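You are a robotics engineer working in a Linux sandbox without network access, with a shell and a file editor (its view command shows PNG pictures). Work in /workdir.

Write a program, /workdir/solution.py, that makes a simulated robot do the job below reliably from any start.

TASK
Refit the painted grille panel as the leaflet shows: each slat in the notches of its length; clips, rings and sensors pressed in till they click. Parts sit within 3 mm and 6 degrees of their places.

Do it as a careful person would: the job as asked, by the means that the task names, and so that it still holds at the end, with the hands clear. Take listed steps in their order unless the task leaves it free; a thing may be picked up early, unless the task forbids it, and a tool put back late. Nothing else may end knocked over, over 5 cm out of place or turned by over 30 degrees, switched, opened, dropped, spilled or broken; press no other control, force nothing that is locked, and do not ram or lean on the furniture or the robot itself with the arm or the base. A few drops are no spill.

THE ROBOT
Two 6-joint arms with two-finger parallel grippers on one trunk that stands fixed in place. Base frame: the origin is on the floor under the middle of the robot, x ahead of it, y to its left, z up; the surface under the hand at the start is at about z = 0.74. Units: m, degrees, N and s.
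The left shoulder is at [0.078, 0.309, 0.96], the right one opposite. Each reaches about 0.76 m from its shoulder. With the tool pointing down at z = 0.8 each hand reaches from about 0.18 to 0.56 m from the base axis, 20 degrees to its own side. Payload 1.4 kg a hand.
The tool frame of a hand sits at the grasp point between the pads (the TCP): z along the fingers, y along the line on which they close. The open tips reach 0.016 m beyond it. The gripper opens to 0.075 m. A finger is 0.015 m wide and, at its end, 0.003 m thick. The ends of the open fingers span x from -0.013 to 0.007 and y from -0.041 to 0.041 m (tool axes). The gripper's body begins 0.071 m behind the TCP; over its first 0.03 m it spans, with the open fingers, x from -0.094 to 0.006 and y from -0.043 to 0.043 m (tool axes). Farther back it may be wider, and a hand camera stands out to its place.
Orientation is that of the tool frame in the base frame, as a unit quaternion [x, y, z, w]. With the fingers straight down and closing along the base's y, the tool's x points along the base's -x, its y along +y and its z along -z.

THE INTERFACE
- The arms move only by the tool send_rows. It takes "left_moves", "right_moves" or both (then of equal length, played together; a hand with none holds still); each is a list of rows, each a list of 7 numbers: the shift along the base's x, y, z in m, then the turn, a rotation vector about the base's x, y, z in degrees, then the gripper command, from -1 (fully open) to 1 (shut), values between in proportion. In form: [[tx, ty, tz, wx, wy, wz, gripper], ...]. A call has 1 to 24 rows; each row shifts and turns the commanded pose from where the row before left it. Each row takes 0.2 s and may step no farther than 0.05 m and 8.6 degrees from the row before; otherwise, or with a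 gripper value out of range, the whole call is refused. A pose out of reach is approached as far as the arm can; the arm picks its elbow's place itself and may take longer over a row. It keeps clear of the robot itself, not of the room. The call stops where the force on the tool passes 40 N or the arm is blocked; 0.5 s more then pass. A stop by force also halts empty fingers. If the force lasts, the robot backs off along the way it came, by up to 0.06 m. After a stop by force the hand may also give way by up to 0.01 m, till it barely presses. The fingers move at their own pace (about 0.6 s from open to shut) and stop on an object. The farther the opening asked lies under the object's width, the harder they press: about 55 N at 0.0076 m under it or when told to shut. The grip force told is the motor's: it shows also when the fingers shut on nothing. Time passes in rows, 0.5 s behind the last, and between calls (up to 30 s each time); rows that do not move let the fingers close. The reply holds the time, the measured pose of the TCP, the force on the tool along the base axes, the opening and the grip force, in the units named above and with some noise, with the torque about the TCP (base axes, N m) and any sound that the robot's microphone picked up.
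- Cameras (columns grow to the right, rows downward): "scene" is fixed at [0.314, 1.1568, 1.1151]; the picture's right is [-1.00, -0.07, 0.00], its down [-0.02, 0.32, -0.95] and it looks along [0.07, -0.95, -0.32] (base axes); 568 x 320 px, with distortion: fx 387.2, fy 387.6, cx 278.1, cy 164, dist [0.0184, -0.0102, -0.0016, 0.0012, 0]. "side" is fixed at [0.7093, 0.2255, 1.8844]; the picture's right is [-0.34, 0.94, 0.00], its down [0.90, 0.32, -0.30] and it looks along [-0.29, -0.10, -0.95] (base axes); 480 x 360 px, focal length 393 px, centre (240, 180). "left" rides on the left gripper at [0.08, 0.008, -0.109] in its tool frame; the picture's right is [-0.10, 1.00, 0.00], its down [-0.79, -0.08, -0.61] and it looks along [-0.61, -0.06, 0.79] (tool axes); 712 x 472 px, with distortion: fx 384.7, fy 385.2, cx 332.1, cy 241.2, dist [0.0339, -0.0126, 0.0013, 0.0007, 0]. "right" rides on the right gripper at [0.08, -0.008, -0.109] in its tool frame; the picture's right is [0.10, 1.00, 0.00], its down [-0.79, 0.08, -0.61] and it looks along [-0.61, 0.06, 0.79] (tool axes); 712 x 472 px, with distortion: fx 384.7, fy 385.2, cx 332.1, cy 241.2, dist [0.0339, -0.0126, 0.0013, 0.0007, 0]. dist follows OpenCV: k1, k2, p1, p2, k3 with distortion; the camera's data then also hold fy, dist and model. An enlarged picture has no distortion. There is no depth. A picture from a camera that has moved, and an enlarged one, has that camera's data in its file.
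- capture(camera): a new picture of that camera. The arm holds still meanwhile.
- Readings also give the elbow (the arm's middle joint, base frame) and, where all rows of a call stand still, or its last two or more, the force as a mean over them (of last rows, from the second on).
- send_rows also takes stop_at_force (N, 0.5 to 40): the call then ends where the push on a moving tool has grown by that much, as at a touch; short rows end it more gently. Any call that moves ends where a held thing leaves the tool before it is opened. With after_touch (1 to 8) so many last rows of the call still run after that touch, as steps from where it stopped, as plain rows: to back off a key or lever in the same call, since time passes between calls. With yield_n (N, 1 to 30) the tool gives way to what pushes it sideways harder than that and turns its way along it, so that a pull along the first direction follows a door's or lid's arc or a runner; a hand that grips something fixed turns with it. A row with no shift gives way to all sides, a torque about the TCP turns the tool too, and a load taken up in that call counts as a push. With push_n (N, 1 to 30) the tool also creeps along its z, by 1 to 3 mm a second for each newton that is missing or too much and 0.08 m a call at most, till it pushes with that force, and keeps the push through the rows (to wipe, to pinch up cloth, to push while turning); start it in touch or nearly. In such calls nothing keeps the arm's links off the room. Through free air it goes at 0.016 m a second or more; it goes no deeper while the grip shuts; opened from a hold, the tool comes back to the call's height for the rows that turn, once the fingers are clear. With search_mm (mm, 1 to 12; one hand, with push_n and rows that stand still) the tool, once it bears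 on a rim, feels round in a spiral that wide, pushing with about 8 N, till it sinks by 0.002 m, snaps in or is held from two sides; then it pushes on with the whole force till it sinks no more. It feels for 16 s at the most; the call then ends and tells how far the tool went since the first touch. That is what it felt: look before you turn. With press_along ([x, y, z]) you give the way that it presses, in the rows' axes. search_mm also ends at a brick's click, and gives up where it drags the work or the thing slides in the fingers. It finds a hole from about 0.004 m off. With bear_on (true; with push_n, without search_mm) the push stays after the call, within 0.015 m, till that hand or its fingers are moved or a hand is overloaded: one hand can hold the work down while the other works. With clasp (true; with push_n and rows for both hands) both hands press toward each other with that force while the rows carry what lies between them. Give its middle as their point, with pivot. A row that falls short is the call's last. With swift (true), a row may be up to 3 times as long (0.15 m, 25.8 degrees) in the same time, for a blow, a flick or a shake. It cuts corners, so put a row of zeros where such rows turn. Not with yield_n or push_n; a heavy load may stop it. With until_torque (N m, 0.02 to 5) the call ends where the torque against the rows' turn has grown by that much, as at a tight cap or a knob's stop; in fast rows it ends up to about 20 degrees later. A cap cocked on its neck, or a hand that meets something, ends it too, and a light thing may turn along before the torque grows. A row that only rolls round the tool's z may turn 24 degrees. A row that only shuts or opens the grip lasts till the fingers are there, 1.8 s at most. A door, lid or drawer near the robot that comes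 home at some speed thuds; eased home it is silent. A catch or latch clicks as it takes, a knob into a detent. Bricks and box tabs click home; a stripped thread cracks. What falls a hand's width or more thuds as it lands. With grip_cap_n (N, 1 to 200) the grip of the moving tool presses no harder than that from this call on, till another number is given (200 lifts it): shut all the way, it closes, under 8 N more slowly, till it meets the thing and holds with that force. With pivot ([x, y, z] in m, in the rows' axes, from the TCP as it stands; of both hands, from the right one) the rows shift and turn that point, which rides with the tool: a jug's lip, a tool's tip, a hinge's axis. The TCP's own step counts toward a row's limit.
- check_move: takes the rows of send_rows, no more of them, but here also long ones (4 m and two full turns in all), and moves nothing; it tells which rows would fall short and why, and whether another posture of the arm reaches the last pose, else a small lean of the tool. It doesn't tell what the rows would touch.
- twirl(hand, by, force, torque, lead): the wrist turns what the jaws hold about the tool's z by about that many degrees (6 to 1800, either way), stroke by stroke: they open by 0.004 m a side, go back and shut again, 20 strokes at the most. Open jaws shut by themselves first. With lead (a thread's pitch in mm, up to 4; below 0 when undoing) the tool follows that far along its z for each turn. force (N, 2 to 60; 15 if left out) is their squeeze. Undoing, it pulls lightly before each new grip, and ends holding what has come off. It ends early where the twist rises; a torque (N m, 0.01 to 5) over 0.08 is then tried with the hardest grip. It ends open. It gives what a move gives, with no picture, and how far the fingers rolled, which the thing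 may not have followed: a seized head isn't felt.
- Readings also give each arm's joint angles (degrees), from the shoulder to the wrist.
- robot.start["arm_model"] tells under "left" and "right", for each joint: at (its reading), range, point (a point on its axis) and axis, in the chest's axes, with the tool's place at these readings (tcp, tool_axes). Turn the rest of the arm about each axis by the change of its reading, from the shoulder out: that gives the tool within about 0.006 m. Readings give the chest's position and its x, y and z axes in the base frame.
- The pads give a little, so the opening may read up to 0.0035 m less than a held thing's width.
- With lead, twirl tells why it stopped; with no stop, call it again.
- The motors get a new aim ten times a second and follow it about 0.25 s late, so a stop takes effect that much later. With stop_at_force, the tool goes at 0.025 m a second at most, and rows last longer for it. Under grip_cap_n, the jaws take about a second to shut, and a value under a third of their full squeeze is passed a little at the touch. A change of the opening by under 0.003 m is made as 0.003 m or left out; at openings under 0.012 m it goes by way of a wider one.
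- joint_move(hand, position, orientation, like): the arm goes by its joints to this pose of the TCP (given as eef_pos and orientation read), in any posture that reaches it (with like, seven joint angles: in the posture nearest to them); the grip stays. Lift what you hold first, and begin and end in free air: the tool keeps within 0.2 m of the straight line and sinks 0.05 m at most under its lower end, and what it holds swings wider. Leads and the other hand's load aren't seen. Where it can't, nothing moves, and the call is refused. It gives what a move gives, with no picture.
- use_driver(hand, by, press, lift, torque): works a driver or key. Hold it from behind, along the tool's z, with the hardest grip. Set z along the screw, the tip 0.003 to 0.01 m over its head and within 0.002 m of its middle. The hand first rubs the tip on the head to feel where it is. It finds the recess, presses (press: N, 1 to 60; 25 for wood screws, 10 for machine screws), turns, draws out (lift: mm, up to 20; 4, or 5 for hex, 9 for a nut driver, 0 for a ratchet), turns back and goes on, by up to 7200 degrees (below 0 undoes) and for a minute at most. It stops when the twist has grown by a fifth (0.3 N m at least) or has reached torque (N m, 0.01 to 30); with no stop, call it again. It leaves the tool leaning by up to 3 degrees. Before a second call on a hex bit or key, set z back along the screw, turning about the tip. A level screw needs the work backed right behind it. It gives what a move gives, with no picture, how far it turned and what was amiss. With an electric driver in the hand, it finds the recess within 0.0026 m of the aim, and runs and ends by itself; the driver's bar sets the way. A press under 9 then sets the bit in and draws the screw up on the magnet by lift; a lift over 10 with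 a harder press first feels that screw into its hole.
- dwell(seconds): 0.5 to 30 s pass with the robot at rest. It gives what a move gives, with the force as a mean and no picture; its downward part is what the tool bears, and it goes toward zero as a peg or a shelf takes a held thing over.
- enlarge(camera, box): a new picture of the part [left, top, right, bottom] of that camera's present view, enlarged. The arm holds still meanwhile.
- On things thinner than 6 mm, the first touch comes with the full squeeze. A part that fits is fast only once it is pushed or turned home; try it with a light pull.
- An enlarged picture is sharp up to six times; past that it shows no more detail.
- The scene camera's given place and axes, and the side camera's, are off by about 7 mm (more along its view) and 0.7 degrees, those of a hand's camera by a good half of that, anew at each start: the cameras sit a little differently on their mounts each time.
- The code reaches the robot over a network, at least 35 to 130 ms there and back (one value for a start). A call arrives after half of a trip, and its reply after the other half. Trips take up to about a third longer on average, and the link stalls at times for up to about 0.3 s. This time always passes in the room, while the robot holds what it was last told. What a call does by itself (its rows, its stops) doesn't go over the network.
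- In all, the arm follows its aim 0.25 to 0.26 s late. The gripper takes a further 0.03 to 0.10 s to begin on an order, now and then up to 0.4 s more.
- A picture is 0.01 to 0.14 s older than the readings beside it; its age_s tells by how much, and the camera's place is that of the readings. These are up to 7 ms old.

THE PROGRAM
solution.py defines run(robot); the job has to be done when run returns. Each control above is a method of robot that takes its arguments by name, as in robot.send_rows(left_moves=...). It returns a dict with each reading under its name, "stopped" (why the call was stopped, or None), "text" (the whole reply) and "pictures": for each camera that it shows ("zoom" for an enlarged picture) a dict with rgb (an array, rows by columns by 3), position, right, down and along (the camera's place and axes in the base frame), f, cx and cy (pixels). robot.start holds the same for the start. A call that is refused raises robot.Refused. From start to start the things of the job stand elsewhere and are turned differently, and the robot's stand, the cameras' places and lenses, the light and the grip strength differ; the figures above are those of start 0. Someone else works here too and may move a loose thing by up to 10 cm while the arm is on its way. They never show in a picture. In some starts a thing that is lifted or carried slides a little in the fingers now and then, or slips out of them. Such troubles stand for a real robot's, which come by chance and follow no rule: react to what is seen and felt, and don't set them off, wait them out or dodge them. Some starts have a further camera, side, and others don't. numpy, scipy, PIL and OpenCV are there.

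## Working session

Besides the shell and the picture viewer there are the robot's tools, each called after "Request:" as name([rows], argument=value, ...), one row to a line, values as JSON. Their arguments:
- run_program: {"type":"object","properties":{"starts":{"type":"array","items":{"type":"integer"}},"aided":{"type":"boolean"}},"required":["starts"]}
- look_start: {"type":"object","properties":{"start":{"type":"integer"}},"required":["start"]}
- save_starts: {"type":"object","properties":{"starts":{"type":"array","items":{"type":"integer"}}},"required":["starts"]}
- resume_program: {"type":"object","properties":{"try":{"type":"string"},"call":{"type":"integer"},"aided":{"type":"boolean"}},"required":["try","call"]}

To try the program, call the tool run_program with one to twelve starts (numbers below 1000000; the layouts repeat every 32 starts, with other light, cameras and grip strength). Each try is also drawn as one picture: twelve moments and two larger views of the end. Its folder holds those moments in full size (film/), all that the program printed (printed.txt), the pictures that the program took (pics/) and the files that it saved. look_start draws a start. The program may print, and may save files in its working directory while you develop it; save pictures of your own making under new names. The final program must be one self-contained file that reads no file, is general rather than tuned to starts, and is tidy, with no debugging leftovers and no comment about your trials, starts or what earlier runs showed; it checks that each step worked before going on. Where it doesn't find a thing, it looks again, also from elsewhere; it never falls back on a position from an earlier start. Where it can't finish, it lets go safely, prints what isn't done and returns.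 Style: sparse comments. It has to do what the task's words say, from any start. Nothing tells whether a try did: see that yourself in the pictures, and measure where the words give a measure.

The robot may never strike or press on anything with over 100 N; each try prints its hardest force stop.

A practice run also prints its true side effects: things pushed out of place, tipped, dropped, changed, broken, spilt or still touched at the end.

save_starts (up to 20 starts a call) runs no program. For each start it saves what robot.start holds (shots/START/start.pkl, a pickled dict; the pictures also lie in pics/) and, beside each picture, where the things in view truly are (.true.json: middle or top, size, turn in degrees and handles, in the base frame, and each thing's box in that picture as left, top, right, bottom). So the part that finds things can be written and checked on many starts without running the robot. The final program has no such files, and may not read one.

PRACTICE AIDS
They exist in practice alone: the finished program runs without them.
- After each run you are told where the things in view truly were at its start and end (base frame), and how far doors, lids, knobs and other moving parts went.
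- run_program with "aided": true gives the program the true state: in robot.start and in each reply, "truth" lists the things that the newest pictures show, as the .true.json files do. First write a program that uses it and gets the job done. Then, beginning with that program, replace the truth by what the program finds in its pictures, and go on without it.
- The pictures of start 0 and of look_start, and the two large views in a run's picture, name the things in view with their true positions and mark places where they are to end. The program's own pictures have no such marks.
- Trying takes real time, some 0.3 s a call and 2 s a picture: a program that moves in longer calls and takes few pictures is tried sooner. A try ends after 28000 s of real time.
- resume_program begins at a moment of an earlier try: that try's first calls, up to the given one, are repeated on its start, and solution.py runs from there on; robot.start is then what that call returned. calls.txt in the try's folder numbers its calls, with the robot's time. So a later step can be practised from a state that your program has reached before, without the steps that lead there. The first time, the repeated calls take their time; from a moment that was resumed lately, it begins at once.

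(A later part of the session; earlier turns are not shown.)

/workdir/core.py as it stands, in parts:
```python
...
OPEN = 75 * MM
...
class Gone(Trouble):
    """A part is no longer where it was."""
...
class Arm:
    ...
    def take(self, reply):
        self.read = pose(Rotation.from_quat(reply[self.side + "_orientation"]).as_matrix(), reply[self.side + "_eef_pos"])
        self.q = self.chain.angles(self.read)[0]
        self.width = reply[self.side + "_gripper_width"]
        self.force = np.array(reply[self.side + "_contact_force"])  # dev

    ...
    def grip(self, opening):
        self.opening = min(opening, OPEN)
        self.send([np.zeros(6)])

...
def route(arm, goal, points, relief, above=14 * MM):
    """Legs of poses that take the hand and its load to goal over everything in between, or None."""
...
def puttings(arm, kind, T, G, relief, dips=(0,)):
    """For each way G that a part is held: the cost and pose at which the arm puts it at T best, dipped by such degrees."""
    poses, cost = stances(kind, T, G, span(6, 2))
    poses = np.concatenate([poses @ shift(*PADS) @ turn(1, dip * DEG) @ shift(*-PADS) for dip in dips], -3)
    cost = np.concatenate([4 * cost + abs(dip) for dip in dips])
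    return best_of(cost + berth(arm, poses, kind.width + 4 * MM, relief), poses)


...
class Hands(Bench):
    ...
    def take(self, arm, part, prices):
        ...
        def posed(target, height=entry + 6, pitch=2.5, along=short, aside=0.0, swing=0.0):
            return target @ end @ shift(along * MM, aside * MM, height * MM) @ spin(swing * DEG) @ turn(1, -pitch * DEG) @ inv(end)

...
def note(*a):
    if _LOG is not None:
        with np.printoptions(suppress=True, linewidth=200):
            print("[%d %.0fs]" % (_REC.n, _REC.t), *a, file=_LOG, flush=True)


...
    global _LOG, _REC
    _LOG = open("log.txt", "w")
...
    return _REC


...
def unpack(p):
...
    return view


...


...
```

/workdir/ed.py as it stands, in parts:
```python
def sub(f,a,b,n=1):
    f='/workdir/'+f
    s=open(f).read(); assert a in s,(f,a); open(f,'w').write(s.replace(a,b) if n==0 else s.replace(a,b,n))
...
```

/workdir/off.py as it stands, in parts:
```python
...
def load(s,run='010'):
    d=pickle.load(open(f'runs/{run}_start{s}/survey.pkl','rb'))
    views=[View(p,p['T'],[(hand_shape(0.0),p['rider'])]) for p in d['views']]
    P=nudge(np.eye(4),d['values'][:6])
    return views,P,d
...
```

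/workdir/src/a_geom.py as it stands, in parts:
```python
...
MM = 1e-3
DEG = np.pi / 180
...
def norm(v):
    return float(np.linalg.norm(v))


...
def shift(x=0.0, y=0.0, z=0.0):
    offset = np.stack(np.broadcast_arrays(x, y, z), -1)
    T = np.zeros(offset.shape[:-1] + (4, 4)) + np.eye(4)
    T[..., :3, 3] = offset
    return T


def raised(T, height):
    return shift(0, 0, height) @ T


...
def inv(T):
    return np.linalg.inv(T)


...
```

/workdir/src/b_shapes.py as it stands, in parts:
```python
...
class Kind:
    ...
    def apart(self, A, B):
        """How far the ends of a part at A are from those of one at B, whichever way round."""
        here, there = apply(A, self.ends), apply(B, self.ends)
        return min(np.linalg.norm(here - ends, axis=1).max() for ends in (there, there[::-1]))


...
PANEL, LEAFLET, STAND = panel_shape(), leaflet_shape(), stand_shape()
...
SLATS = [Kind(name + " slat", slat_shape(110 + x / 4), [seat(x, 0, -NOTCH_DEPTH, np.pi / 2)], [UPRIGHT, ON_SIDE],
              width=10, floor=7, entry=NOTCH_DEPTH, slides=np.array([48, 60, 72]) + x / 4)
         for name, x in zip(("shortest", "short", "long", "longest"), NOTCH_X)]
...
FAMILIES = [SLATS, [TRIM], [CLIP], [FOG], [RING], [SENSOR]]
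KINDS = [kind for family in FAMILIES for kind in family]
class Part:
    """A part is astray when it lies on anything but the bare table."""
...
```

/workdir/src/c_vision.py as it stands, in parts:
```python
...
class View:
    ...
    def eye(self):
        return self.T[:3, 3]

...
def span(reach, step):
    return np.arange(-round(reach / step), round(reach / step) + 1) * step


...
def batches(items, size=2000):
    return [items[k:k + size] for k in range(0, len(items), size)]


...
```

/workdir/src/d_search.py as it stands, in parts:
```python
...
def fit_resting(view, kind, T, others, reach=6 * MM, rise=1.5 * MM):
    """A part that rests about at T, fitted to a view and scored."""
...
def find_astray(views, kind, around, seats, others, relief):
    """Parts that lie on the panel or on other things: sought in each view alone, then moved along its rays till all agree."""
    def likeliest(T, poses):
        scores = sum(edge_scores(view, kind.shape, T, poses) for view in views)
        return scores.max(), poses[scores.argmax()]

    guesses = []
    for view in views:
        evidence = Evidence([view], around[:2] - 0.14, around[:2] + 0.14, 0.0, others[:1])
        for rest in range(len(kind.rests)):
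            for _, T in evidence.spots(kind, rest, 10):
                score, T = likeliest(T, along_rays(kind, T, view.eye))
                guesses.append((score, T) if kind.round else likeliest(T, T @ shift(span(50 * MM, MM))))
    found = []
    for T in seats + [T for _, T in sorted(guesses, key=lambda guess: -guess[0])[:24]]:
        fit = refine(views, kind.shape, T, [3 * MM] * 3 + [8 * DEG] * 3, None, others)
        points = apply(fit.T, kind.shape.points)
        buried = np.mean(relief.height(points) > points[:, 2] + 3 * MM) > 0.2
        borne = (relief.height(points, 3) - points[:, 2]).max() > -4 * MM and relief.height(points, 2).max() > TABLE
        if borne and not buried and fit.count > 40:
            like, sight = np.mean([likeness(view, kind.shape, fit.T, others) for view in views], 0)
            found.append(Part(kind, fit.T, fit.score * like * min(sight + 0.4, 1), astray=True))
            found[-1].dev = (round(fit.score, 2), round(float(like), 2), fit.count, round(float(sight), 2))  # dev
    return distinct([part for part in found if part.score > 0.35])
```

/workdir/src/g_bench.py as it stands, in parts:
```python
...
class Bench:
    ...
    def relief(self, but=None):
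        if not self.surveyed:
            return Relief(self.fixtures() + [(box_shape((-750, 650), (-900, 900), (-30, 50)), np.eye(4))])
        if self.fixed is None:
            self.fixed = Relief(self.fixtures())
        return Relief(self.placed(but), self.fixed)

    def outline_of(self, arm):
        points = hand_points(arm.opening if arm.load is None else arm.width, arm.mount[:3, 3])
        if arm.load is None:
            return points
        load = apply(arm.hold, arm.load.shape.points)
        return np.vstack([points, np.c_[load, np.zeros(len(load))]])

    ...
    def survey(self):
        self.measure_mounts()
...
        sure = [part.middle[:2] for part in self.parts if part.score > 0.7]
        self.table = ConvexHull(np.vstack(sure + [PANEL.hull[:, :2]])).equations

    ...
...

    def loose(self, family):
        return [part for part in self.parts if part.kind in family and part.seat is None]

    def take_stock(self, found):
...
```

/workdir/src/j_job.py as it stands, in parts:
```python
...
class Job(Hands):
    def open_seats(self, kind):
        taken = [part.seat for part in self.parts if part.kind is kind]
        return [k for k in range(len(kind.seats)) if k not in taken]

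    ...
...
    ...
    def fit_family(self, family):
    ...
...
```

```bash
            sample = arm.view(arm.lens)
            gains += [sharpness(sample, batch @ arm.mount, cells) for batch in batches(poses, 200)]
        gains, chosen = np.vstack(gains), []
        while len(chosen) < 20:
            worth = np.minimum(gains, np.maximum(wanted, 0)) @ np.maximum(wanted, 0)
            if worth.max() < 2:
                break
            chosen.append(options[worth.argmax()])
            wanted = wanted - gains[worth.argmax()]
        return chosen
''')
func(G,'visit','''
    def visit(self, arm, poses):
        views = []
        while poses:
            apart = np.abs(self.calibration.angles(arm.side, np.array(poses))[0] - arm.q).max(1)
            with contextlib.suppress(Trouble):
                self.travel(arm, poses.pop(apart.argmin()))
                views.append(self.look(arm))
        return views
''')
func(G,'survey','''
    def survey(self):
        self.measure_mounts()
        self.scan([self.find_panel()] + self.calibrate(self.arms[0]) + self.look_ahead(self.arms[0]))
        sure = [part.middle[:2] for part in self.parts if part.score > 0.7]
        self.table = ConvexHull(np.vstack(sure + [PANEL.hull[:, :2]])).equations

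    def scan(self, views, fallen=()):
        """Adds to some views till they show the whole table, and takes stock of what lies on it."""
        stations = self.sweep(views)
        for arm in self.arms:
            if not any(side == arm.side for side, *_ in self.calibration.views):
                views += self.calibrate(arm)
            views += self.visit(arm, [T for owner, T in stations if owner is arm])
        for view in views:
            if not view.located:
                view.T = self.calibration.tool(*view.source) @ self.calibration.mount(view.source[0])
        corners = self.from_base(shift(*grid((0.15, 0.8), (-0.53, 0.8), [0]).T))[:, :2, 3]
        self.blocks, self.fixed = [], None
        evidence = Evidence(views, corners.min(0), corners.max(0), TABLE, self.fixtures())
        self.blocks = evidence.blocks()
        for part in self.parts:
            part.score *= 1 if part.astray else 0.6
        self.take_stock(find_parts(views, evidence, [family for family in FAMILIES if self.lacking(family)], self.fixtures(), fallen))
        self.surveyed = True
        keep("survey%d" % _REC.n, dict(views=[pack(v) for v in views], values=self.calibration.values, mounts=self.calibration.mounts))

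    def lacking(self, family):
        return sum(len(kind.seats) for kind in family) - sum(part.kind in family and part.seat is not None for part in self.parts)

    def loose(self, family):
        return [part for part in self.parts if part.kind in family and part.seat is None]
''')
func(G,'take_stock','''
    def take_stock(self, found):
        """Adds newly seen parts, and keeps the surest of each family. What a close look has refuted counts for less."""
        for part in found:
            part.score *= 0.6 ** sum(other.kind.width == part.kind.width and overlap(part, other) > 0.6 for other in self.refuted)
        seated = [part for part in self.parts if part.seat is not None]
        found = [part for part in found if all(other.kind.apart(other.T, part.T) > 8 * MM for other in seated if other.kind.width == part.kind.width)]
        loose = distinct(found + self.loose(KINDS))
        self.parts = seated + [part for family in FAMILIES for part in [part for part in loose if part.kind in family][:self.lacking(family)]]
        note("stock", [(part.kind.name[:9], round(float(part.score), 2), *(part.middle[:2] / MM).round().astype(int).tolist()) for part in self.loose(KINDS)])
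''')
sub('src/a_geom.py','import functools\n','import contextlib\nimport functools\n')

H='src/h_grasp.py'
sub(H,'''    """Ways to hold a part: the tool's poses in its frame, and what each costs. The steepest only suit a part that lies."""
    tilts = np.r_[np.arange(-54, 61, 3), -90, -72, 72, 90, 108, 120, 129, 135, 141] if kind.round else np.arange(-36, 55, 6)''',
'''    """Ways to hold a part: the tool's poses in its frame, and what each costs. The steep ones suit a part that isn't upright."""
    tilts = np.r_[np.arange(-54, 61, 3), -144, -132, -90, -72, 72, 90, 108, 120, 129, 135, 141, 147, 156] if kind.round else np.arange(-36, 55, 6)''')
sub(H,'''    cost[open_] += 0.3 * strain(arm, shift(0, 0, 35 * MM) @ flat[open_])
''','''    cost[open_] += 0.3 * strain(arm, shift(0, 0, 35 * MM) @ flat[open_])
    for T in arm.failures:
        cost += 3 * (np.linalg.norm(flat[:, :3, 3] - T[:3, 3], axis=1) < 50 * MM) * ((flat[:, :3, :3] * T[:3, :3]).sum((1, 2)) > 1 + 2 * np.cos(20 * DEG))
''')
E
cat > src/i_hands.py <<'E'


# ---------------------------------------------------------------- taking and putting parts

AIMS = grid(span(4 * MM, 0.4 * MM), span(4 * MM, 0.4 * MM))


def way_out(tool, height):
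    """The tool's pose once it has risen, along its pads, till the fingertips are at this height."""
    up = unit(UP - tool[:3, 1] * tool[2, 1])
    return shift(*up * (height - apply(tool, TIP_CORNERS)[:, 2].min())) @ tool


def enters(tips):
    """How likely a part whose tip comes down at each of tips is to enter a seat that lies at each of AIMS."""
    return 1 / (1 + (np.linalg.norm(tips[..., None, :] - AIMS, axis=-1) / (1.4 * MM)) ** 6)


class Hands(Bench):
    def others(self, part):
        return self.fixtures() + self.placed(part)

    def refute(self, part):
        self.refuted.append(part)
        raise Gone(part, "isn't where it was")

    def identify(self, part, kinds):
        """Tells a slat's length from a view that shows both of its ends."""
        views = []
        for _ in range(3):
            views.append(self.view_of(part.middle + grid((-0.15, 0.15), (-0.02, 0.02), [0]) @ spin(heading(part.T[:3, 0]))[:3, :3].T, 0.27, unlike=views))
            best, *rest = sorted((fit_resting(views[-1], kind, part.T, self.others(part), 10 * MM) for kind in kinds), key=lambda seen: -seen.score)
            note("identify", [(s.kind.name, round(s.score, 2), round(s.sight, 2)) for s in [best] + rest])
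            keep("ident%d" % _REC.n, (pack(views[-1]), best.kind.name, best.T))
            if best.score < 0.4:
                self.refute(part)
            part.kind, part.T = best.kind, raised(best.T, part.T[2, 3] - best.T[2, 3])
            if best.sight > 0.97 and all(best.score > 1.12 * other.score for other in rest):
                return
        raise Gone(part, "can't be told from the others")

    def spot(self, arm, part):
        """Measures a resting part from close by. Its apparent size mends the hand's height."""
        view = self.look(arm)
        rise = 1.5 if part.kind.round else 0.3 if view.located or part.kind in SLATS else 2
        seen = fit_resting(view, part.kind, part.T, self.others(part), 12 * MM, rise * MM)
        note("spot", part.kind.name, round(seen.score, 2), getattr(seen, "dev", ""), "moved", ((seen.middle - part.middle) / MM).round(1), view.located)
        keep("spot%d" % _REC.n, (pack(view), part.kind.name, seen.T, part.T))
        if seen.edges < 0.5 or seen.score < 0.25:
            arm.failures.append(arm.tool)
            self.refute(part)
        higher = seen.middle[2] - part.middle[2]
        part.T, part.score = raised(seen.T, -higher), max(seen.score, part.score)
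        arm.error[2] -= higher

    def approach(self, arm, part, prices):
        """Brings the open hand over a part. prices: what each grip will cost afterwards. Returns the pose to grip at."""
        G, own = grips(part.kind)
        limit = np.inf
        for look in range(4):
            cost, poses, openings = takings(arm, part.kind, part.T, G, self.relief())
            cost = cost + own + prices
            if not cost.min() < limit:
                break
            limit = min(limit, cost.min() + 5)
            k = (cost + look * np.linalg.norm(gap(arm.tool, poses)[:, 3:], axis=1) / (5 * DEG)).argmin()
            hover = way_out(poses[k], max(part.corners[:, 2].max() + 14 * MM, TALLEST + 3 * MM))
            miss = gap(arm.tool, hover)
            note("take", arm.side, part.kind.name, "cost", round(cost[k], 1), "tilt", attitude(poses[k]), "miss", (miss / UNITS).round(1))
            if look and norm(miss[:3]) < 14 * MM and norm(miss[3:]) < 12 * DEG:
                if openings[k] != arm.opening:
                    arm.grip(openings[k])
                arm.settle(hover, 1.2 * MM, tries=2)
                return poses[k]
            self.travel(arm, hover, openings[k])
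            self.spot(arm, part)
        raise Trouble(f"a {part.kind.name} can't be reached as planned")

    def take(self, arm, part, prices):
        goal = self.approach(arm, part, prices)
        hover, opening = arm.tool, arm.opening
        blocked = arm.move(goal, pace=10 * MM) or gap(goal, arm.tool)[2] > 6 * MM
        if not blocked:
            arm.settle(goal, 1.0 * MM, tries=2)
            note("at part", (gap(arm.tool, goal) / UNITS).round(1))
            arm.grip(0)
            note("gripped", round(arm.width / MM, 1))
        if blocked or not -4.5 * MM < arm.width - part.kind.width < 0.4 * MM:
            arm.grip(opening)
            arm.withdraw(hover)
            arm.failures.append(goal)
            raise Gone(part, "wasn't gripped")
        hold = squared(part.kind, inv(arm.tool) @ part.T)
        arm.load, arm.hold, arm.origin = part, hold @ spin(np.pi * (hold[0, 0] > 0)), arm.tool
        arm.move(raised(arm.tool, 25 * MM), pace=10 * MM)
        self.check_hold(arm, first=True)

    def check_hold(self, arm, first=False):
        """Measures how the part lies in the hand, and where the hand is."""
        view, part = self.look(arm), arm.load
        tool = view.T @ inv(arm.mount)
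        pads, start = apply(tool, PADS), tool @ arm.hold
        if part.kind.round:
            sigma = np.array([1.5 * MM, 0.5 * MM, 1.2 * MM, 0.7 * DEG, 2 * DEG, 0.7 * DEG])
        else:
            sigma = np.array([1.0 * MM, 0.4 * MM, 0.3 * MM, 0.4 * DEG, 0.2 * DEG, 0.5 * DEG])
        fit = refine([view], part.shape, start, scatter(tool, sigma * (1 if first else 0.5)), pads, self.others(part))
        if fit.score < 0.6:
            swivel = 8 if part.kind.round else 1 if part.kind in SLATS else 4
            slid = pin_down([view], part.shape, start, scatter(tool, (4 * MM, 0.6 * MM, 3 * MM, DEG, swivel * DEG, DEG)), pads, self.others(part), 0.9)
            note("SLID?", round(fit.score, 2), fit.count, round(slid.score, 2), slid.count)
            if slid.score > max(fit.score + 0.2, 0.55) and slid.count > 0.6 * fit.count:
                fit = slid
        note("hold", round(fit.score, 2), fit.count, (gap(shift(*PADS), inv(tool) @ fit.T @ inv(arm.hold) @ shift(*PADS)) / UNITS).round(1), "width", round(arm.width / MM, 1), view.located)
        keep("hold%d" % _REC.n, (pack(view), part.kind.name, fit.T, start))
        if fit.score < 0.33:
            arm.failures.append(arm.origin)
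            raise Trouble(f"a {part.kind.name} lies askew in the fingers")
        part.T, arm.hold = fit.T, inv(tool) @ fit.T
        tell(self, part)  # dev

    def present(self, arm, place, posed, dip=0):
        """Brings the held part to posed(its pose at place), and returns that pose at place, dipped by so many degrees at most."""
        part, target = arm.load, None
        relief = self.relief(part)
        for look in range(4):
            if target is None or np.isinf(berth(arm, raised(target, 3.5 * MM)[None] @ inv(arm.hold), part.kind.width + 4 * MM, relief)[0]):
                cost, poses = puttings(arm, part.kind, raised(place, 2.5 * MM), inv(arm.hold)[None], relief, span(dip, 3))
                note("put", round(cost[0], 1), attitude(poses[0]))
                if np.isinf(cost[0]):
                    arm.failures.append(arm.origin)
                    raise Trouble(f"a {part.kind.name} can't be put in place with this hold")
                target = poses[0] @ arm.hold
                target[:3, 3] = place[:3, 3]
            goal = posed(target) @ inv(arm.hold)
            miss = gap(arm.tool, goal)
            note("present", "miss", (miss / UNITS).round(1))
            if look and norm(miss[:3]) < 6 * MM and norm(miss[3:]) < 3 * DEG:
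                break
            if norm(miss[:3]) < 20 * MM and norm(miss[3:]) < 15 * DEG:
                arm.move(goal)
            else:
                self.travel(arm, goal)
            self.check_hold(arm)
        return target

    def lay_in(self, arm, seat):
        """A long part goes in with the end under the camera first, and is then swung till the other end drops."""
        kind = arm.load.kind
        end = shift(kind.ends[1, 0] + (6 if kind in SLATS else 12.25) * MM)
        short, back = (3, -4) if kind in SLATS else (0, 0)
        entry, turns = kind.entry / MM, np.arange(18) * np.pi / 3

        def posed(target, height=entry + 6, pitch=2.5, along=short, aside=0.0, swing=0.0):
            return target @ end @ shift(along * MM, aside * MM, height * MM) @ spin(swing * DEG) @ turn(1, -pitch * DEG) @ inv(end)

        circling = np.linspace(0.6, 2.4, 18) * [np.sin(turns) * (kind is TRIM), np.cos(turns)]
        first = [(entry + 2,), (entry - 1,), (entry - 3,)] + [(entry - 4 - k / 6, 2.5, short + a, b) for k, (a, b) in enumerate(circling.T)]
        swings = np.linspace(0.7, 1.4, 18) * np.cos(turns) * (1 if kind in SLATS else 1.6)
        lowering = np.linspace((max(entry - 9, -1), 2), (-3, -0.7), 18)
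        second = [(entry - 7,), (entry - 7, 2.5, back)] + [(*low, back, 0, swing) for low, swing in zip(lowering, swings)] + [(-3, -0.3, 0), (-4, 0, 0)]
        for _ in range(3):
            target = self.present(arm, seat, posed)
            arm.move(posed(target, entry + 4) @ inv(arm.hold))
            arm.settle(posed(target, entry + 2) @ inv(arm.hold), 0.7 * MM, tries=3)
            poses = [posed(target, *stance) @ inv(arm.hold) for stance in first + second]
            stopped = arm.trace(poses)
            height = gap(target @ inv(arm.hold), arm.tool)[2]
            note("HEIGHT", kind.name, round(height / MM, 1), (gap(target, arm.load.T) / UNITS).round(1), arm.force)
            tell(self, arm.load)  # dev
            if not stopped:
                arm.trace([poses[-1], raised(arm.tool, -1 * MM)])
                if height < 4 * MM:
                    return
            arm.withdraw(raised(arm.tool, kind.entry + 8 * MM - height))
        arm.failures.append(arm.tool)
        raise Trouble(f"a {kind.name} won't go in")

    def sink(self, arm, goal, heights):
        """Lowers the hand towards goal by stages, circling a little, for as long as it follows. Returns its height over goal."""
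        s = np.linspace(0, 1, 9)
        circling = 0.9 * MM * np.sin(np.pi * s) * [np.cos(3 * np.pi * s), np.sin(3 * np.pi * s)]
        for high, low in zip(heights, heights[1:]):
            stopped = arm.trace(shift(*circling, high + s * (low - high)) @ goal)
            height = gap(goal, arm.tool)[2]
            note("    sink", round(low / MM, 1), (gap(goal, arm.tool) / UNITS).round(1), arm.force)
            if stopped or height > low + 2.6 * MM:
                break
        if not stopped and height > low + 1.5 * MM:
            arm.trace([raised(goal, low), raised(goal, height - 1 * MM)])
        return height

    def feel_in(self, arm, seat):
        """A round part is dipped where its seat is likeliest to be, given where earlier dips met the rim."""
        kind = arm.load.kind
        belief = 1 / (1 + (AIMS ** 2).sum(1) / (1.6 * MM) ** 2) ** 2
        heights = np.r_[kind.entry + 2 * MM, np.linspace(kind.entry - 5 * MM, 0.5 * MM, 1 + int(np.ceil((kind.entry - 5.5 * MM) / (5 * MM))))]
        for dip in range(12):
            if dip % 3 == 0:
                target = self.present(arm, seat, lambda target: raised(target, kind.entry + 7 * MM), dip=9)
            aim = AIMS[(enters(AIMS) @ belief).argmax()]
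            goal = shift(*aim) @ target @ inv(arm.hold)
            arm.move(raised(goal, kind.entry + 3.5 * MM))
            arm.settle(raised(goal, heights[0]), 0.7 * MM, tries=3)
            note("  dip", dip, (aim / MM).round(1), (gap(goal, arm.tool) / UNITS).round(1))
            height = self.sink(arm, goal, heights)
            note("HEIGHT", kind.name, round(height / MM, 1))
            tell(self, arm.load)  # dev
            if height < (kind.entry - 5 * MM if kind.clicks else 4 * MM):
                return
            belief *= 1 - 0.9 * enters(arm.load.T[:2, 3] - seat[:2, 3])
            arm.move(raised(arm.tool, kind.entry + 3.5 * MM - height))
        arm.failures.append(arm.tool)
        raise Trouble(f"a {kind.name} won't go in")

    def push(self, part, force):
        """Presses with the fingertips on a part that stands in its seat. Returns whether it clicked."""
        relief = self.relief(part)
        options = [(*pushings(arm, part, relief), arm) for arm in self.arms]
        cost, goal, opening, arm = min(options, key=lambda option: option[0] + (option[3].side in self.parked))
        note("push", arm.side, round(cost, 1), attitude(goal))
        if np.isinf(cost):
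            raise Trouble(f"a {part.kind.name} can't be pressed")
        hover = raised(goal, 22 * MM)
        self.travel(arm, hover, opening)
        if not self.sits(part, [self.look(arm)]):
            self.confirm(part)
            self.travel(arm, hover, opening)
            self.look(arm)
        arm.move(raised(goal, 10 * MM))
        arm.settle(raised(goal, 8 * MM), 0.8 * MM, tries=2)
        arm.clicked = False
        arm.press(force)
        note("  pushed", (gap(goal, arm.tool) / UNITS).round(1), arm.clicked, arm.force)
        tell(self, part)  # dev
        arm.withdraw(hover)
        return arm.clicked

    def let_go(self, arm):
        part, arm.load = arm.load, None
        arm.grip(part.kind.width + 7 * MM)
        arm.withdraw(way_out(arm.tool, part.corners[:, 2].max() + 14 * MM))

    def put_back(self, arm):
        """Lays the held part down where it was taken."""
        part = arm.load
        self.travel(arm, raised(arm.origin, 30 * MM))
        sunk = max(TABLE - apply(arm.origin @ arm.hold, part.shape.hull)[:, 2].min(), 0)
        arm.move(raised(arm.origin, sunk + 4 * MM), pace=8 * MM)
        arm.move(raised(arm.origin, sunk), pace=2 * MM)
        self.let_go(arm)
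        raise Gone(part, "was put back")

    def lay_down(self, arm, place):
        part = arm.load
        target = self.present(arm, place, lambda target: raised(target, 20 * MM), dip=30 * part.kind.round)
        target = raised(target, TABLE - apply(target, part.shape.hull)[:, 2].min())
        arm.move(raised(target, 3 * MM) @ inv(arm.hold), pace=8 * MM)
        arm.move(raised(target, -1 * MM) @ inv(arm.hold), pace=2 * MM)
        note("  laid down", (gap(target, part.T) / UNITS).round(1), arm.force)
        self.let_go(arm)
        part.T, part.astray = place, False

    def sits(self, part, views):
        """Whether the views show the part in its seat, rather than on the rim or elsewhere."""
        kind, others = part.kind, self.others(part)
        sigma = (MM, MM, 2 * MM, 2 * DEG, 2 * DEG, DEG) if kind.round else (0.6 * MM, 0.6 * MM, MM, 0.5 * DEG, 0.3 * DEG, 0.3 * DEG)
        seated = refine(views, part.shape, part.T, scatter(part.T, sigma), None, others)
        sigma = (2 * MM, 2 * MM, 5 * MM, 5 * DEG, 5 * DEG, DEG) if kind.round else (2 * MM, 2 * MM, 4 * MM, 0.5 * DEG, 2 * DEG, 0.8 * DEG)
        free = pin_down(views, part.shape, part.T, scatter(part.T, sigma), part.middle, others)
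        best = free if free.score > seated.score + 0.06 else seated
        like = np.mean([likeness(view, part.shape, best.T, others)[0] for view in views])
        note("SITS", kind.name, [(round(f.score, 2), f.count, round(kind.apart(f.T, part.T) / MM, 1)) for f in (seated, free)], round(like, 2), [v.located for v in views])
        keep("seat%d" % _REC.n, (pack(views[-1]), kind.name, best.T, part.T, [pack(v) for v in views[:-1]], [(p.kind.name, p.T) for p in self.parts if p is not part]))
        tell(self, part)  # dev
        return best.score * like > 0.4 and kind.apart(best.T, part.T) < kind.entry / 2

    def confirm(self, part):
        """Looks at a part in its seat from two sides, and from a third if these leave a doubt."""
        views = []
        for _ in range(3):
            views.append(self.view_of(apply(part.T, 1.1 * part.shape.hull), 0.25, unlike=views, axis=part.T[:3, 0] * (not part.kind.round)))
            if len(views) > 1 and self.sits(part, views[-2:]):
                return
        raise Gone(part, "isn't in its seat")
E
cat > src/j_job.py <<'E'


# ---------------------------------------------------------------- the job

class Job(Hands):
    def open_seats(self, kind):
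        taken = [part.seat for part in self.parts if part.kind is kind]
        return [k for k in range(len(kind.seats)) if k not in taken]

    def choose(self, parts):
        """The part to fit next: its cost, the part, the number of its seat, the arm and the price of each grip."""
        kind, relief = parts[0].kind, self.relief()
        G, own = grips(kind)
        seats = self.open_seats(kind)
        around = self.relief(parts[0]) if parts[0].astray else relief
        puts = np.array([[puttings(arm, kind, kind.seats[k], G, around)[0] for k in seats] for arm in self.arms])
        takes = np.array([[takings(arm, kind, part.T, G, relief)[0] + own for part in parts] for arm in self.arms])
        costs = (takes[:, :, None] + puts[:, None]).min(3)
        pairs = list(zip(*linear_sum_assignment(np.minimum(costs.min(0), DETOUR + 1))))
        i, j = min(pairs, key=lambda pair: min(costs[:, pair[0], pair[1]].min(), DETOUR + 1 + takes[:, pair[0]].min()) - 5 * parts[pair[0]].score)
        k = costs[:, i, j].argmin()
        note("costs", costs.min(0).round(1).tolist(), i, j, k)
        return costs[k, i, j], parts[i], seats[j], self.arms[k], puts[k, j]

    def free_places(self, part, rest):
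        """Poses on the table, among the parts' first places, with room for the part and the fingers."""
        kind, relief = part.kind, self.relief(part)
        points = grid(span(0.4, 0.02), span(0.6, 0.02))
        points = points[(points @ self.table[:, :2].T + self.table[:, 2]).max(1) < 0]
        room = cv2.distanceTransform((relief.maps[0] == 0).astype(np.uint8), cv2.DIST_L2, 3)
        room = room[tuple(((points - relief.LOW) / MM).astype(int).T)] * MM
        points = thinned(points[room > min(0.07, 0.8 * room.max())], 14)
        yaws = [0.0] if len(yaws_of(kind, rest)) == 1 else np.arange(0, 360 if kind.round else 180, 30) * DEG
        places = np.array([shift(x, y, TABLE) @ spin(yaw) @ kind.rests[rest] for x, y in points for yaw in yaws])
        outline = np.c_[kind.shape.points, np.zeros(len(kind.shape.points))]
        return places[relief.depth(places, outline, 3) < 2 * MM]

    def staging(self, part, seat):
        """Where to lay a part down so that it can go on to its seat: the cost, the arm, the place and the price of each grip."""
        kind, relief = part.kind, self.relief(part)
        G, own = grips(kind)
        overturned = kind.round and part.T[2, 2] < -0.5
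        places = self.free_places(part, -2 if overturned else 0)
        if not len(places):
            return np.inf, None, None, None
        puts = [np.minimum(puttings(arm, kind, kind.seats[seat], G, relief)[0], 30 if overturned else np.inf) for arm in self.arms]
        onward = np.min([(takings(arm, kind, places, G, relief, loose=False)[0] + own + put).min(1) for arm, put in zip(self.arms, puts)], 0)
        best = np.argsort(onward)[:40]
        options = []
        for arm in self.arms:
            costs = takings(arm, kind, part.T, G, self.relief())[0] + own
            prices = np.full((len(best), len(G)), np.inf)
            able = np.isfinite(costs)
            if able.any():
                prices[:, able] = puttings(arm, kind, places[best], G[able], relief, span(24 * overturned, 12))[0]
            totals = (prices + costs).min(1) + 1.5 * onward[best]
            k = totals.argmin()
            options.append((totals[k], arm, places[best[k]], prices[k]))
            note("staging", arm.side, len(places), round(totals[k], 1), round(onward[best[k]], 1), (places[best[k]][:2, 3] / MM).round())
        return min(options, key=lambda option: option[0])

    def secure(self, part, seat, clicked=False):
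        """Makes sure that a part which was put in its seat is home."""
        part.T, part.astray = part.kind.seats[seat], True
        if not part.kind.clicks:
            self.confirm(part)
        elif not any(self.push(part, force) or clicked for force in (27, 30, 30)):
            self.confirm(part)
            print(f"A {part.kind.name} looks home, but no click was heard.")
        part.seat = seat
        for arm in self.arms:
            arm.failures.clear()

    def fit_one(self, family):
        """Takes a part to its seat or, where no one grip will do, to a better place on the table."""
        parts = sorted(self.loose(family), key=lambda part: (not part.astray, -part.score))
        first = parts[0]
        if first.astray or family is SLATS:
            parts = [first]
        if family is SLATS and not (first.astray and self.open_seats(first.kind)):
            self.identify(first, [kind for kind in SLATS if self.open_seats(kind)])
        for seat in self.open_seats(first.kind):
            if first.kind.apart(first.T, first.kind.seats[seat]) < first.kind.entry / 2:
                return self.secure(first, seat)
        cost, part, seat, arm, prices = self.choose(parts)
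        if cost > DETOUR:
            detour, other, place, tolls = self.staging(part, seat)
            if detour < cost:
                self.take(other, part, tolls)
                return self.lay_down(other, place)
        if np.isinf(cost):
            raise Gone(part, "lies where it can't be taken")
        self.take(arm, part, prices)
        arm.clicked = False
        (self.feel_in if part.kind.round else self.lay_in)(arm, part.kind.seats[seat])
        self.let_go(arm)
        self.secure(part, seat, arm.clicked)

    def search(self, family, lost, unlike):
        """Looks from three sides round where a part was last, and returns the views."""
        around, views = lost.middle, []
        for _ in range(3):
            views.append(self.view_of(np.r_[around[:2], TABLE] + grid((-0.1, 0.1), (-0.1, 0.1), [0]), 0.33, unlike=unlike + views))
        keep("search%d" % _REC.n, dict(views=[pack(v) for v in views], lost=(lost.kind.name, lost.T), truth=_REC.last.get("truth"), state=state_of(self)))
        evidence = Evidence(views, around[:2] - 0.18, around[:2] + 0.18, TABLE, self.fixtures())
        seats = [lost.kind.seats[k] for k in self.open_seats(lost.kind)]
        found = find_parts(views, evidence, [family], self.fixtures(), family)
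        found += find_astray(views, lost.kind, around, seats, self.others(lost), self.relief())
        note("found", [(p.kind.name[:9], p.astray, round(float(p.score), 2), p.dev, (p.middle / MM).round().tolist(), round(angle_between(p.T[:3, 2], UP) / DEG)) for p in found])
        self.take_stock(found)
        return views

    def find_again(self, family, lost):
        """Looks round where a part was last, then over the whole table, then round there from elsewhere."""
        views = []
        for widely in (False, True, False):
            if widely:
                self.scan([], family)
            else:
                views += self.search(family, lost, views)
            if sum(part.score > 0.5 for part in self.loose(family)) == self.lacking(family):
                break

    def fit_family(self, family):
        lost = None
        for _ in range(3 * self.lacking(family) + 12):
            try:
                for arm in self.arms:
                    if arm.load is not None:
                        self.put_back(arm)
                if lost is not None or not self.loose(family):
                    self.find_again(family, lost or Part(next(kind for kind in family if self.open_seats(kind)), np.eye(4)))
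                    lost = None
                if not self.loose(family):
                    break
                self.fit_one(family)
            except Trouble as trouble:
                print(f"Trying again: {trouble}.")
                note("TROUBLE", trouble)
                if isinstance(trouble, Gone):
                    lost = trouble.part
                    tell(self, lost)  # dev
                    self.parts.remove(lost)
            save_state(self)  # dev
            if not self.lacking(family):
                return
        raise Trouble(f"a {family[0].name if len(family) == 1 else 'slat'} can't be found or fitted")

    def leave(self):
        """Lays down whatever is held, and takes both hands clear."""
        for arm in sorted(self.arms, key=lambda arm: arm.side in self.parked):
            with contextlib.suppress(Trouble):
                if arm.load is not None:
                    self.put_back(arm)
            with contextlib.suppress(Trouble):
                self.park(arm)


def run(robot):
    job = Job(robot)
    try:
        job.survey()
        for family in FAMILIES:
            job.fit_family(family)
    except Trouble as trouble:
        print(f"Stopped: {trouble}.")
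    finally:
        job.leave()
    undone = [f"{len(job.open_seats(kind))} x {kind.name}" for kind in KINDS if job.open_seats(kind)]
    print("Not fitted: " + ", ".join(undone) + "." if undone else "All parts are fitted.")
E
python3 - <<'E'
from ed import *
H='harness.py'
func(H,'save_state','''
def state_of(b):
    return dict(cal={k: getattr(b.calibration, k) for k in ("mounts", "views", "values", "spread")},
                parts=[(p.kind.name, p.T, p.score, p.seat, p.astray) for p in b.parts], parked=b.parked, leaflet=b.leaflet, greys=b.greys,
                blocks=[shape.corners[0] / MM for shape, _ in b.blocks], start=b.first, n=_REC.n, extra={k: getattr(b, k) for k in ("table",) if hasattr(b, k)},
                arms=[dict(opening=a.opening, error=a.error, hold=a.hold, origin=a.origin, read=a.read, width=a.width, load=None if a.load is None else b.parts.index(a.load)) for a in b.arms])


def save_state(b, name=None):
    state = state_of(b)
    if name != "state0":
        state["start"] = None
    keep(name or "state%d" % _REC.n, state)
''')
func(H,'load_state','''
def restore(b, state):
    for k, v in state["cal"].items():
        setattr(b.calibration, k, v)
    kinds = {k.name: k for k in KINDS}
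    for name, T, score, seat, *more in state["parts"]:
        b.parts.append(Part(kinds[name], T, score, *more))
        b.parts[-1].seat = seat
    for corners in state["blocks"]:
        s = Shape()
        s.solid(corners)
        b.blocks.append((s.done(), np.eye(4)))
    b.parked, b.leaflet, b.greys, b.surveyed = state["parked"], state["leaflet"], state["greys"], True
    b.__dict__.update(state["extra"])
    for a, d in zip(b.arms, state["arms"]):
        a.opening, a.error, a.hold, a.load = d["opening"], d["error"], d["hold"], None if d["load"] is None else b.parts[d["load"]]
        if "read" in d:
            a.origin, a.read, a.width = d["origin"], d["read"], d["width"]
            a.q = a.chain.angles(a.read)[0]
    return b


def first_of(folder):
    return _pickle.load(open(folder + "/calls.pkl", "rb"))[2]


def offline(folder, state):
    from types import SimpleNamespace
    if not isinstance(state, dict):
        state = _pickle.load(open(f"{folder}/state{state}.pkl", "rb"))
    b = Job(SimpleNamespace(start=first_of(folder), Refused=KeyError))
    return restore(b, state)


def load_state(cls, robot, folder, n):
    state = _pickle.load(open(f"{folder}/state{n}.pkl", "rb"))
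    first = first_of(folder)
    robot = begin(robot, state["n"], first)
    b = cls(robot)
    b.first = None
    restore(b, state)
    b.arms[0].take(robot.dwell(seconds=0.5))
    b.arms[1].take(robot.last)
    return b
''')
sub(H,'''    def __init__(self, robot, n=0):
        self.robot, self.start, self.Refused, self.n, self.t = robot, robot.start, robot.Refused, n, 0''','''    def __init__(self, robot, n=0, first=None):
        self.robot, self.start, self.Refused, self.n, self.t = robot, first or robot.start, robot.Refused, n, 0''')
sub(H,'''_pickle.dump(("start", {}, robot.start), self.file)''','''_pickle.dump(("start", {}, self.start), self.file)''')
sub(H,"def begin(robot, n=0):","def begin(robot, n=0, first=None):")
sub(H,"_REC = Recorder(robot, n)","_REC = Recorder(robot, n, first)")
sub(H," start=b.first, n=_REC.n"," n=_REC.n")
func(H,'save_state','''
def save_state(b):
    keep("state%d" % _REC.n, state_of(b))
''')
sub(H,"    b.first = None\n","")
sub(H,'''width=2 * np.abs(view.riders[0][0].corners[0][:, 1]).min(), grey=view.grey)''','''width=2 * np.abs(view.riders[0][0].corners[0][:, 1]).min(), grey=view.grey, located=view.located)''')
func(H,'unpack','''
def unpack(p):
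    view = View(p, p["T"], [(hand_shape(p.get("width", 0.0)), p["rider"])], p.get("grey", 150.0))
    view.located = p.get("located", False)
    return view
''')
E
python3 build.py && python3 -c "import core" && df -h /workdir | tail -1; du -sh runs/013_start2
```

```text
/dev/vda        252G  3.9G   78G   5% /
286M	runs/013_start2
```

```bash
cd /workdir && python3 - <<'E'
from ed import *
G='src/g_bench.py'
sub(G,'''        found = [part for part in found if all(other.kind.apart(other.T, part.T) > 8 * MM for other in seated if other.kind.width == part.kind.width)]
''','')
sub(G,"if not any(side == arm.side for side, *_ in self.calibration.views):","if sum(side == arm.side for side, *_ in self.calibration.views) < 3:")
D='src/d_search.py'
sub(D,"        if borne and not buried and fit.count > 40:","        if fit.count > 40 and (borne and not buried or any(kind.apart(fit.T, seat) < kind.entry / 2 for seat in seats)):")
E
cat > exp/job.py <<'E'
START = int(_os.getcwd().split("start")[-1]) if "start" in _os.getcwd() else 0


class Dropper(Job):
    """Dev only: lets parts fall on their way, to practise finding them again."""
    rng = np.random.default_rng(START)
    drops = {}

    def present(self, arm, place, posed, dip=0):
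        part = arm.load
        family = part.kind.width
        far = norm(part.T[:3, 3] - place[:3, 3]) > 0.06
        if far and self.drops.get(family, 0) < (5 if part.kind in SLATS else len(part.kind.seats) + 1) and self.rng.random() < 0.75 and any(place is s for s in part.kind.seats):
            self.drops[family] = self.drops.get(family, 0) + 1
            cost, poses = puttings(arm, part.kind, raised(place, 2.5 * MM), inv(arm.hold)[None], self.relief(part), span(dip, 3))
            steps = arm.steps(route(arm, posed(poses[0] @ arm.hold) @ inv(arm.hold), self.outline_of(arm), self.relief(part)))
            k = int(self.rng.uniform(0.25, 1.0) * len(steps))
            rows = [[*map(float, s[:3]), *map(float, s[3:] / DEG), 1.0 if i < k - 1 else 1 - 2 * min(part.kind.width + 0.008, OPEN) / OPEN] for i, s in enumerate(steps[:k + 1])]
            for batch in batches(rows, 24):
                arm.take(self.robot.send_rows(**{arm.side + "_moves": batch}))
            part.T, arm.load, arm.error = arm.tool @ arm.hold, None, np.zeros(6)
            arm.grip(part.kind.width + 0.008)
            note("DROPPED", part.kind.name, k, len(steps), (part.middle / MM).round())
            raise Gone(part, "was dropped on purpose")
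        return super().present(arm, place, posed, dip)

    def pretend(self, part):
        note("PRETEND", part.kind.name)
        part.seat = self.open_seats(part.kind)[0]
        if part not in self.parts:
            self.parts.append(part)

    def find_again(self, family, lost):
        self.search(family, lost, [])
        if sum(part.score > 0.45 for part in self.loose(family)) < self.lacking(family):
            self.pretend(Part(lost.kind, lost.kind.seats[self.open_seats(lost.kind)[0]]))
            self.take_stock([])

    def fit_one(self, family):
        try:
            super().fit_one(family)
        except Gone as gone:
            if "can't be taken" not in str(gone):
                raise
            self.pretend(gone.part)


def run(robot):
    import resource
    robot = begin(robot)
    job = (Dropper if START >= 3200 else Job)(robot)
    try:
        job.survey()
        save_state(job)
        for family in FAMILIES:
            try:
                job.fit_family(family)
            except Trouble as trouble:
                note("FAILED", trouble)
                print("FAILED", trouble)
                job.leave()
    except Exception:
        note(_tb.format_exc())
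        print("EXC")
    job.leave()
    note("cpu", _time.process_time(), "rss", resource.getrusage(resource.RUSAGE_SELF).ru_maxrss // 1024)
E
sed -i 's/        print(f"Trying again: {trouble}.")/&/' src/j_job.py; python3 build.py exp/job.py
cat > t15.py <<'E'
# replay kept spot views of run 013 through the new fit_resting
from dv import *
import glob,re
K={k.name:k for k in KINDS}
for s in range(4):
    out=[]
    for f in sorted(glob.glob(f'runs/013_start{s}/spot*.pkl'),key=lambda f:int(re.findall(r'\d+',f)[-1])):
        p,name,T=pickle.load(open(f,'rb'))[:3]; v=unpack(p); k=K[name]
        seen=fit_resting(v,k,shift(0.002,-0.002,0)@T,[(PANEL,np.eye(4))],12*MM,(1.5 if k.round else .3)*MM)
        out.append(f"{re.findall(r'[0-9]+',f)[-1]}:{name.split()[-1]} {seen.edges:.2f}/{seen.score:.2f}"+(f" d{norm(seen.T[:3,3]-T[:3,3])/MM:.0f}" if norm(seen.T[:3,3]-T[:3,3])>1.5*MM else ''))
    print(s,'; '.join(out))
E
python3 t15.py
```

```text
0 56:slat 0.69/0.69; 72:slat 0.60/0.60 d2; 94:slat 0.74/0.74; 116:slat 0.75/0.75; 137:slat 0.75/0.75; 155:trim 0.87/0.87 d2; 172:trim 0.82/0.82 d2; 194:trim 0.77/0.77 d3; 215:clip 0.00/0.00 d3; 221:clip 0.92/0.92; 251:clip 0.93/0.93; 253:clip 0.93/0.93; 280:clip 0.71/0.71 d38; 282:clip 0.83/0.83; 284:clip 0.67/0.67 d2; 286:clip 0.85/0.85
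1 58:slat 0.72/0.72 d2; 80:slat 0.71/0.71; 104:slat 0.74/0.74; 139:slat 0.76/0.76 d2; 220:trim 0.34/0.34 d24; 226:trim 0.80/0.80; 247:trim 0.79/0.79 d2; 267:clip 0.86/0.86; 290:clip 0.87/0.87; 303:clip 0.82/0.82; 338:clip 0.91/0.91; 355:clip 0.83/0.83; 389:clip 0.34/0.34 d20; 396:clip 0.35/0.35 d24; 403:clip 0.52/0.52
2 56:slat 0.72/0.72 d2; 78:slat 0.68/0.68; 101:slat 0.71/0.71; 124:slat 0.77/0.77; 147:trim 0.67/0.67 d3; 167:trim 0.70/0.70; 189:clip 0.85/0.85; 217:clip 0.89/0.89; 235:clip 0.87/0.87; 260:clip 0.67/0.67; 274:clip 0.92/0.92; 300:clip 0.85/0.85; 316:clip 0.72/0.72 d2; 322:clip 0.78/0.78; 329:clip 0.68/0.68 d2; 336:clip 0.71/0.71; 343:clip 0.70/0.70; 350:clip 0.73/0.73 d2; 357:clip 0.75/0.75 d2; 364:clip 0.69/0.69 d2; 371:clip 0.72/0.72; 378:clip 0.71/0.71; 384:light 0.75/0.75; 402:light 0.69/0.69; 418:ring 0.79/0.79; 448:ring 0.69/0.69; 477:sensor 0.82/0.82; 483:sensor 0.87/0.87; 507:sensor 0.86/0.86
3 58:slat 0.71/0.71; 81:slat 0.65/0.65; 112:slat 0.78/0.78; 142:slat 0.81/0.81; 165:trim 0.80/0.80 d2; 185:trim 0.84/0.84 d2; 205:clip 0.93/0.93; 231:clip 0.79/0.79; 233:clip 0.88/0.88; 279:clip 0.87/0.87; 281:clip 0.92/0.92; 283:clip 0.94/0.94; 311:clip 0.68/0.68; 327:clip 0.86/0.86; 357:clip 0.89/0.89; 372:clip 0.90/0.90; 397:light 0.73/0.73; 415:light 0.70/0.70; 436:ring 0.75/0.75; 467:ring 0.63/0.63; 473:ring 0.61/0.61; 479:ring 0.64/0.64; 504:sensor 0.90/0.90; 527:sensor 0.93/0.93
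```

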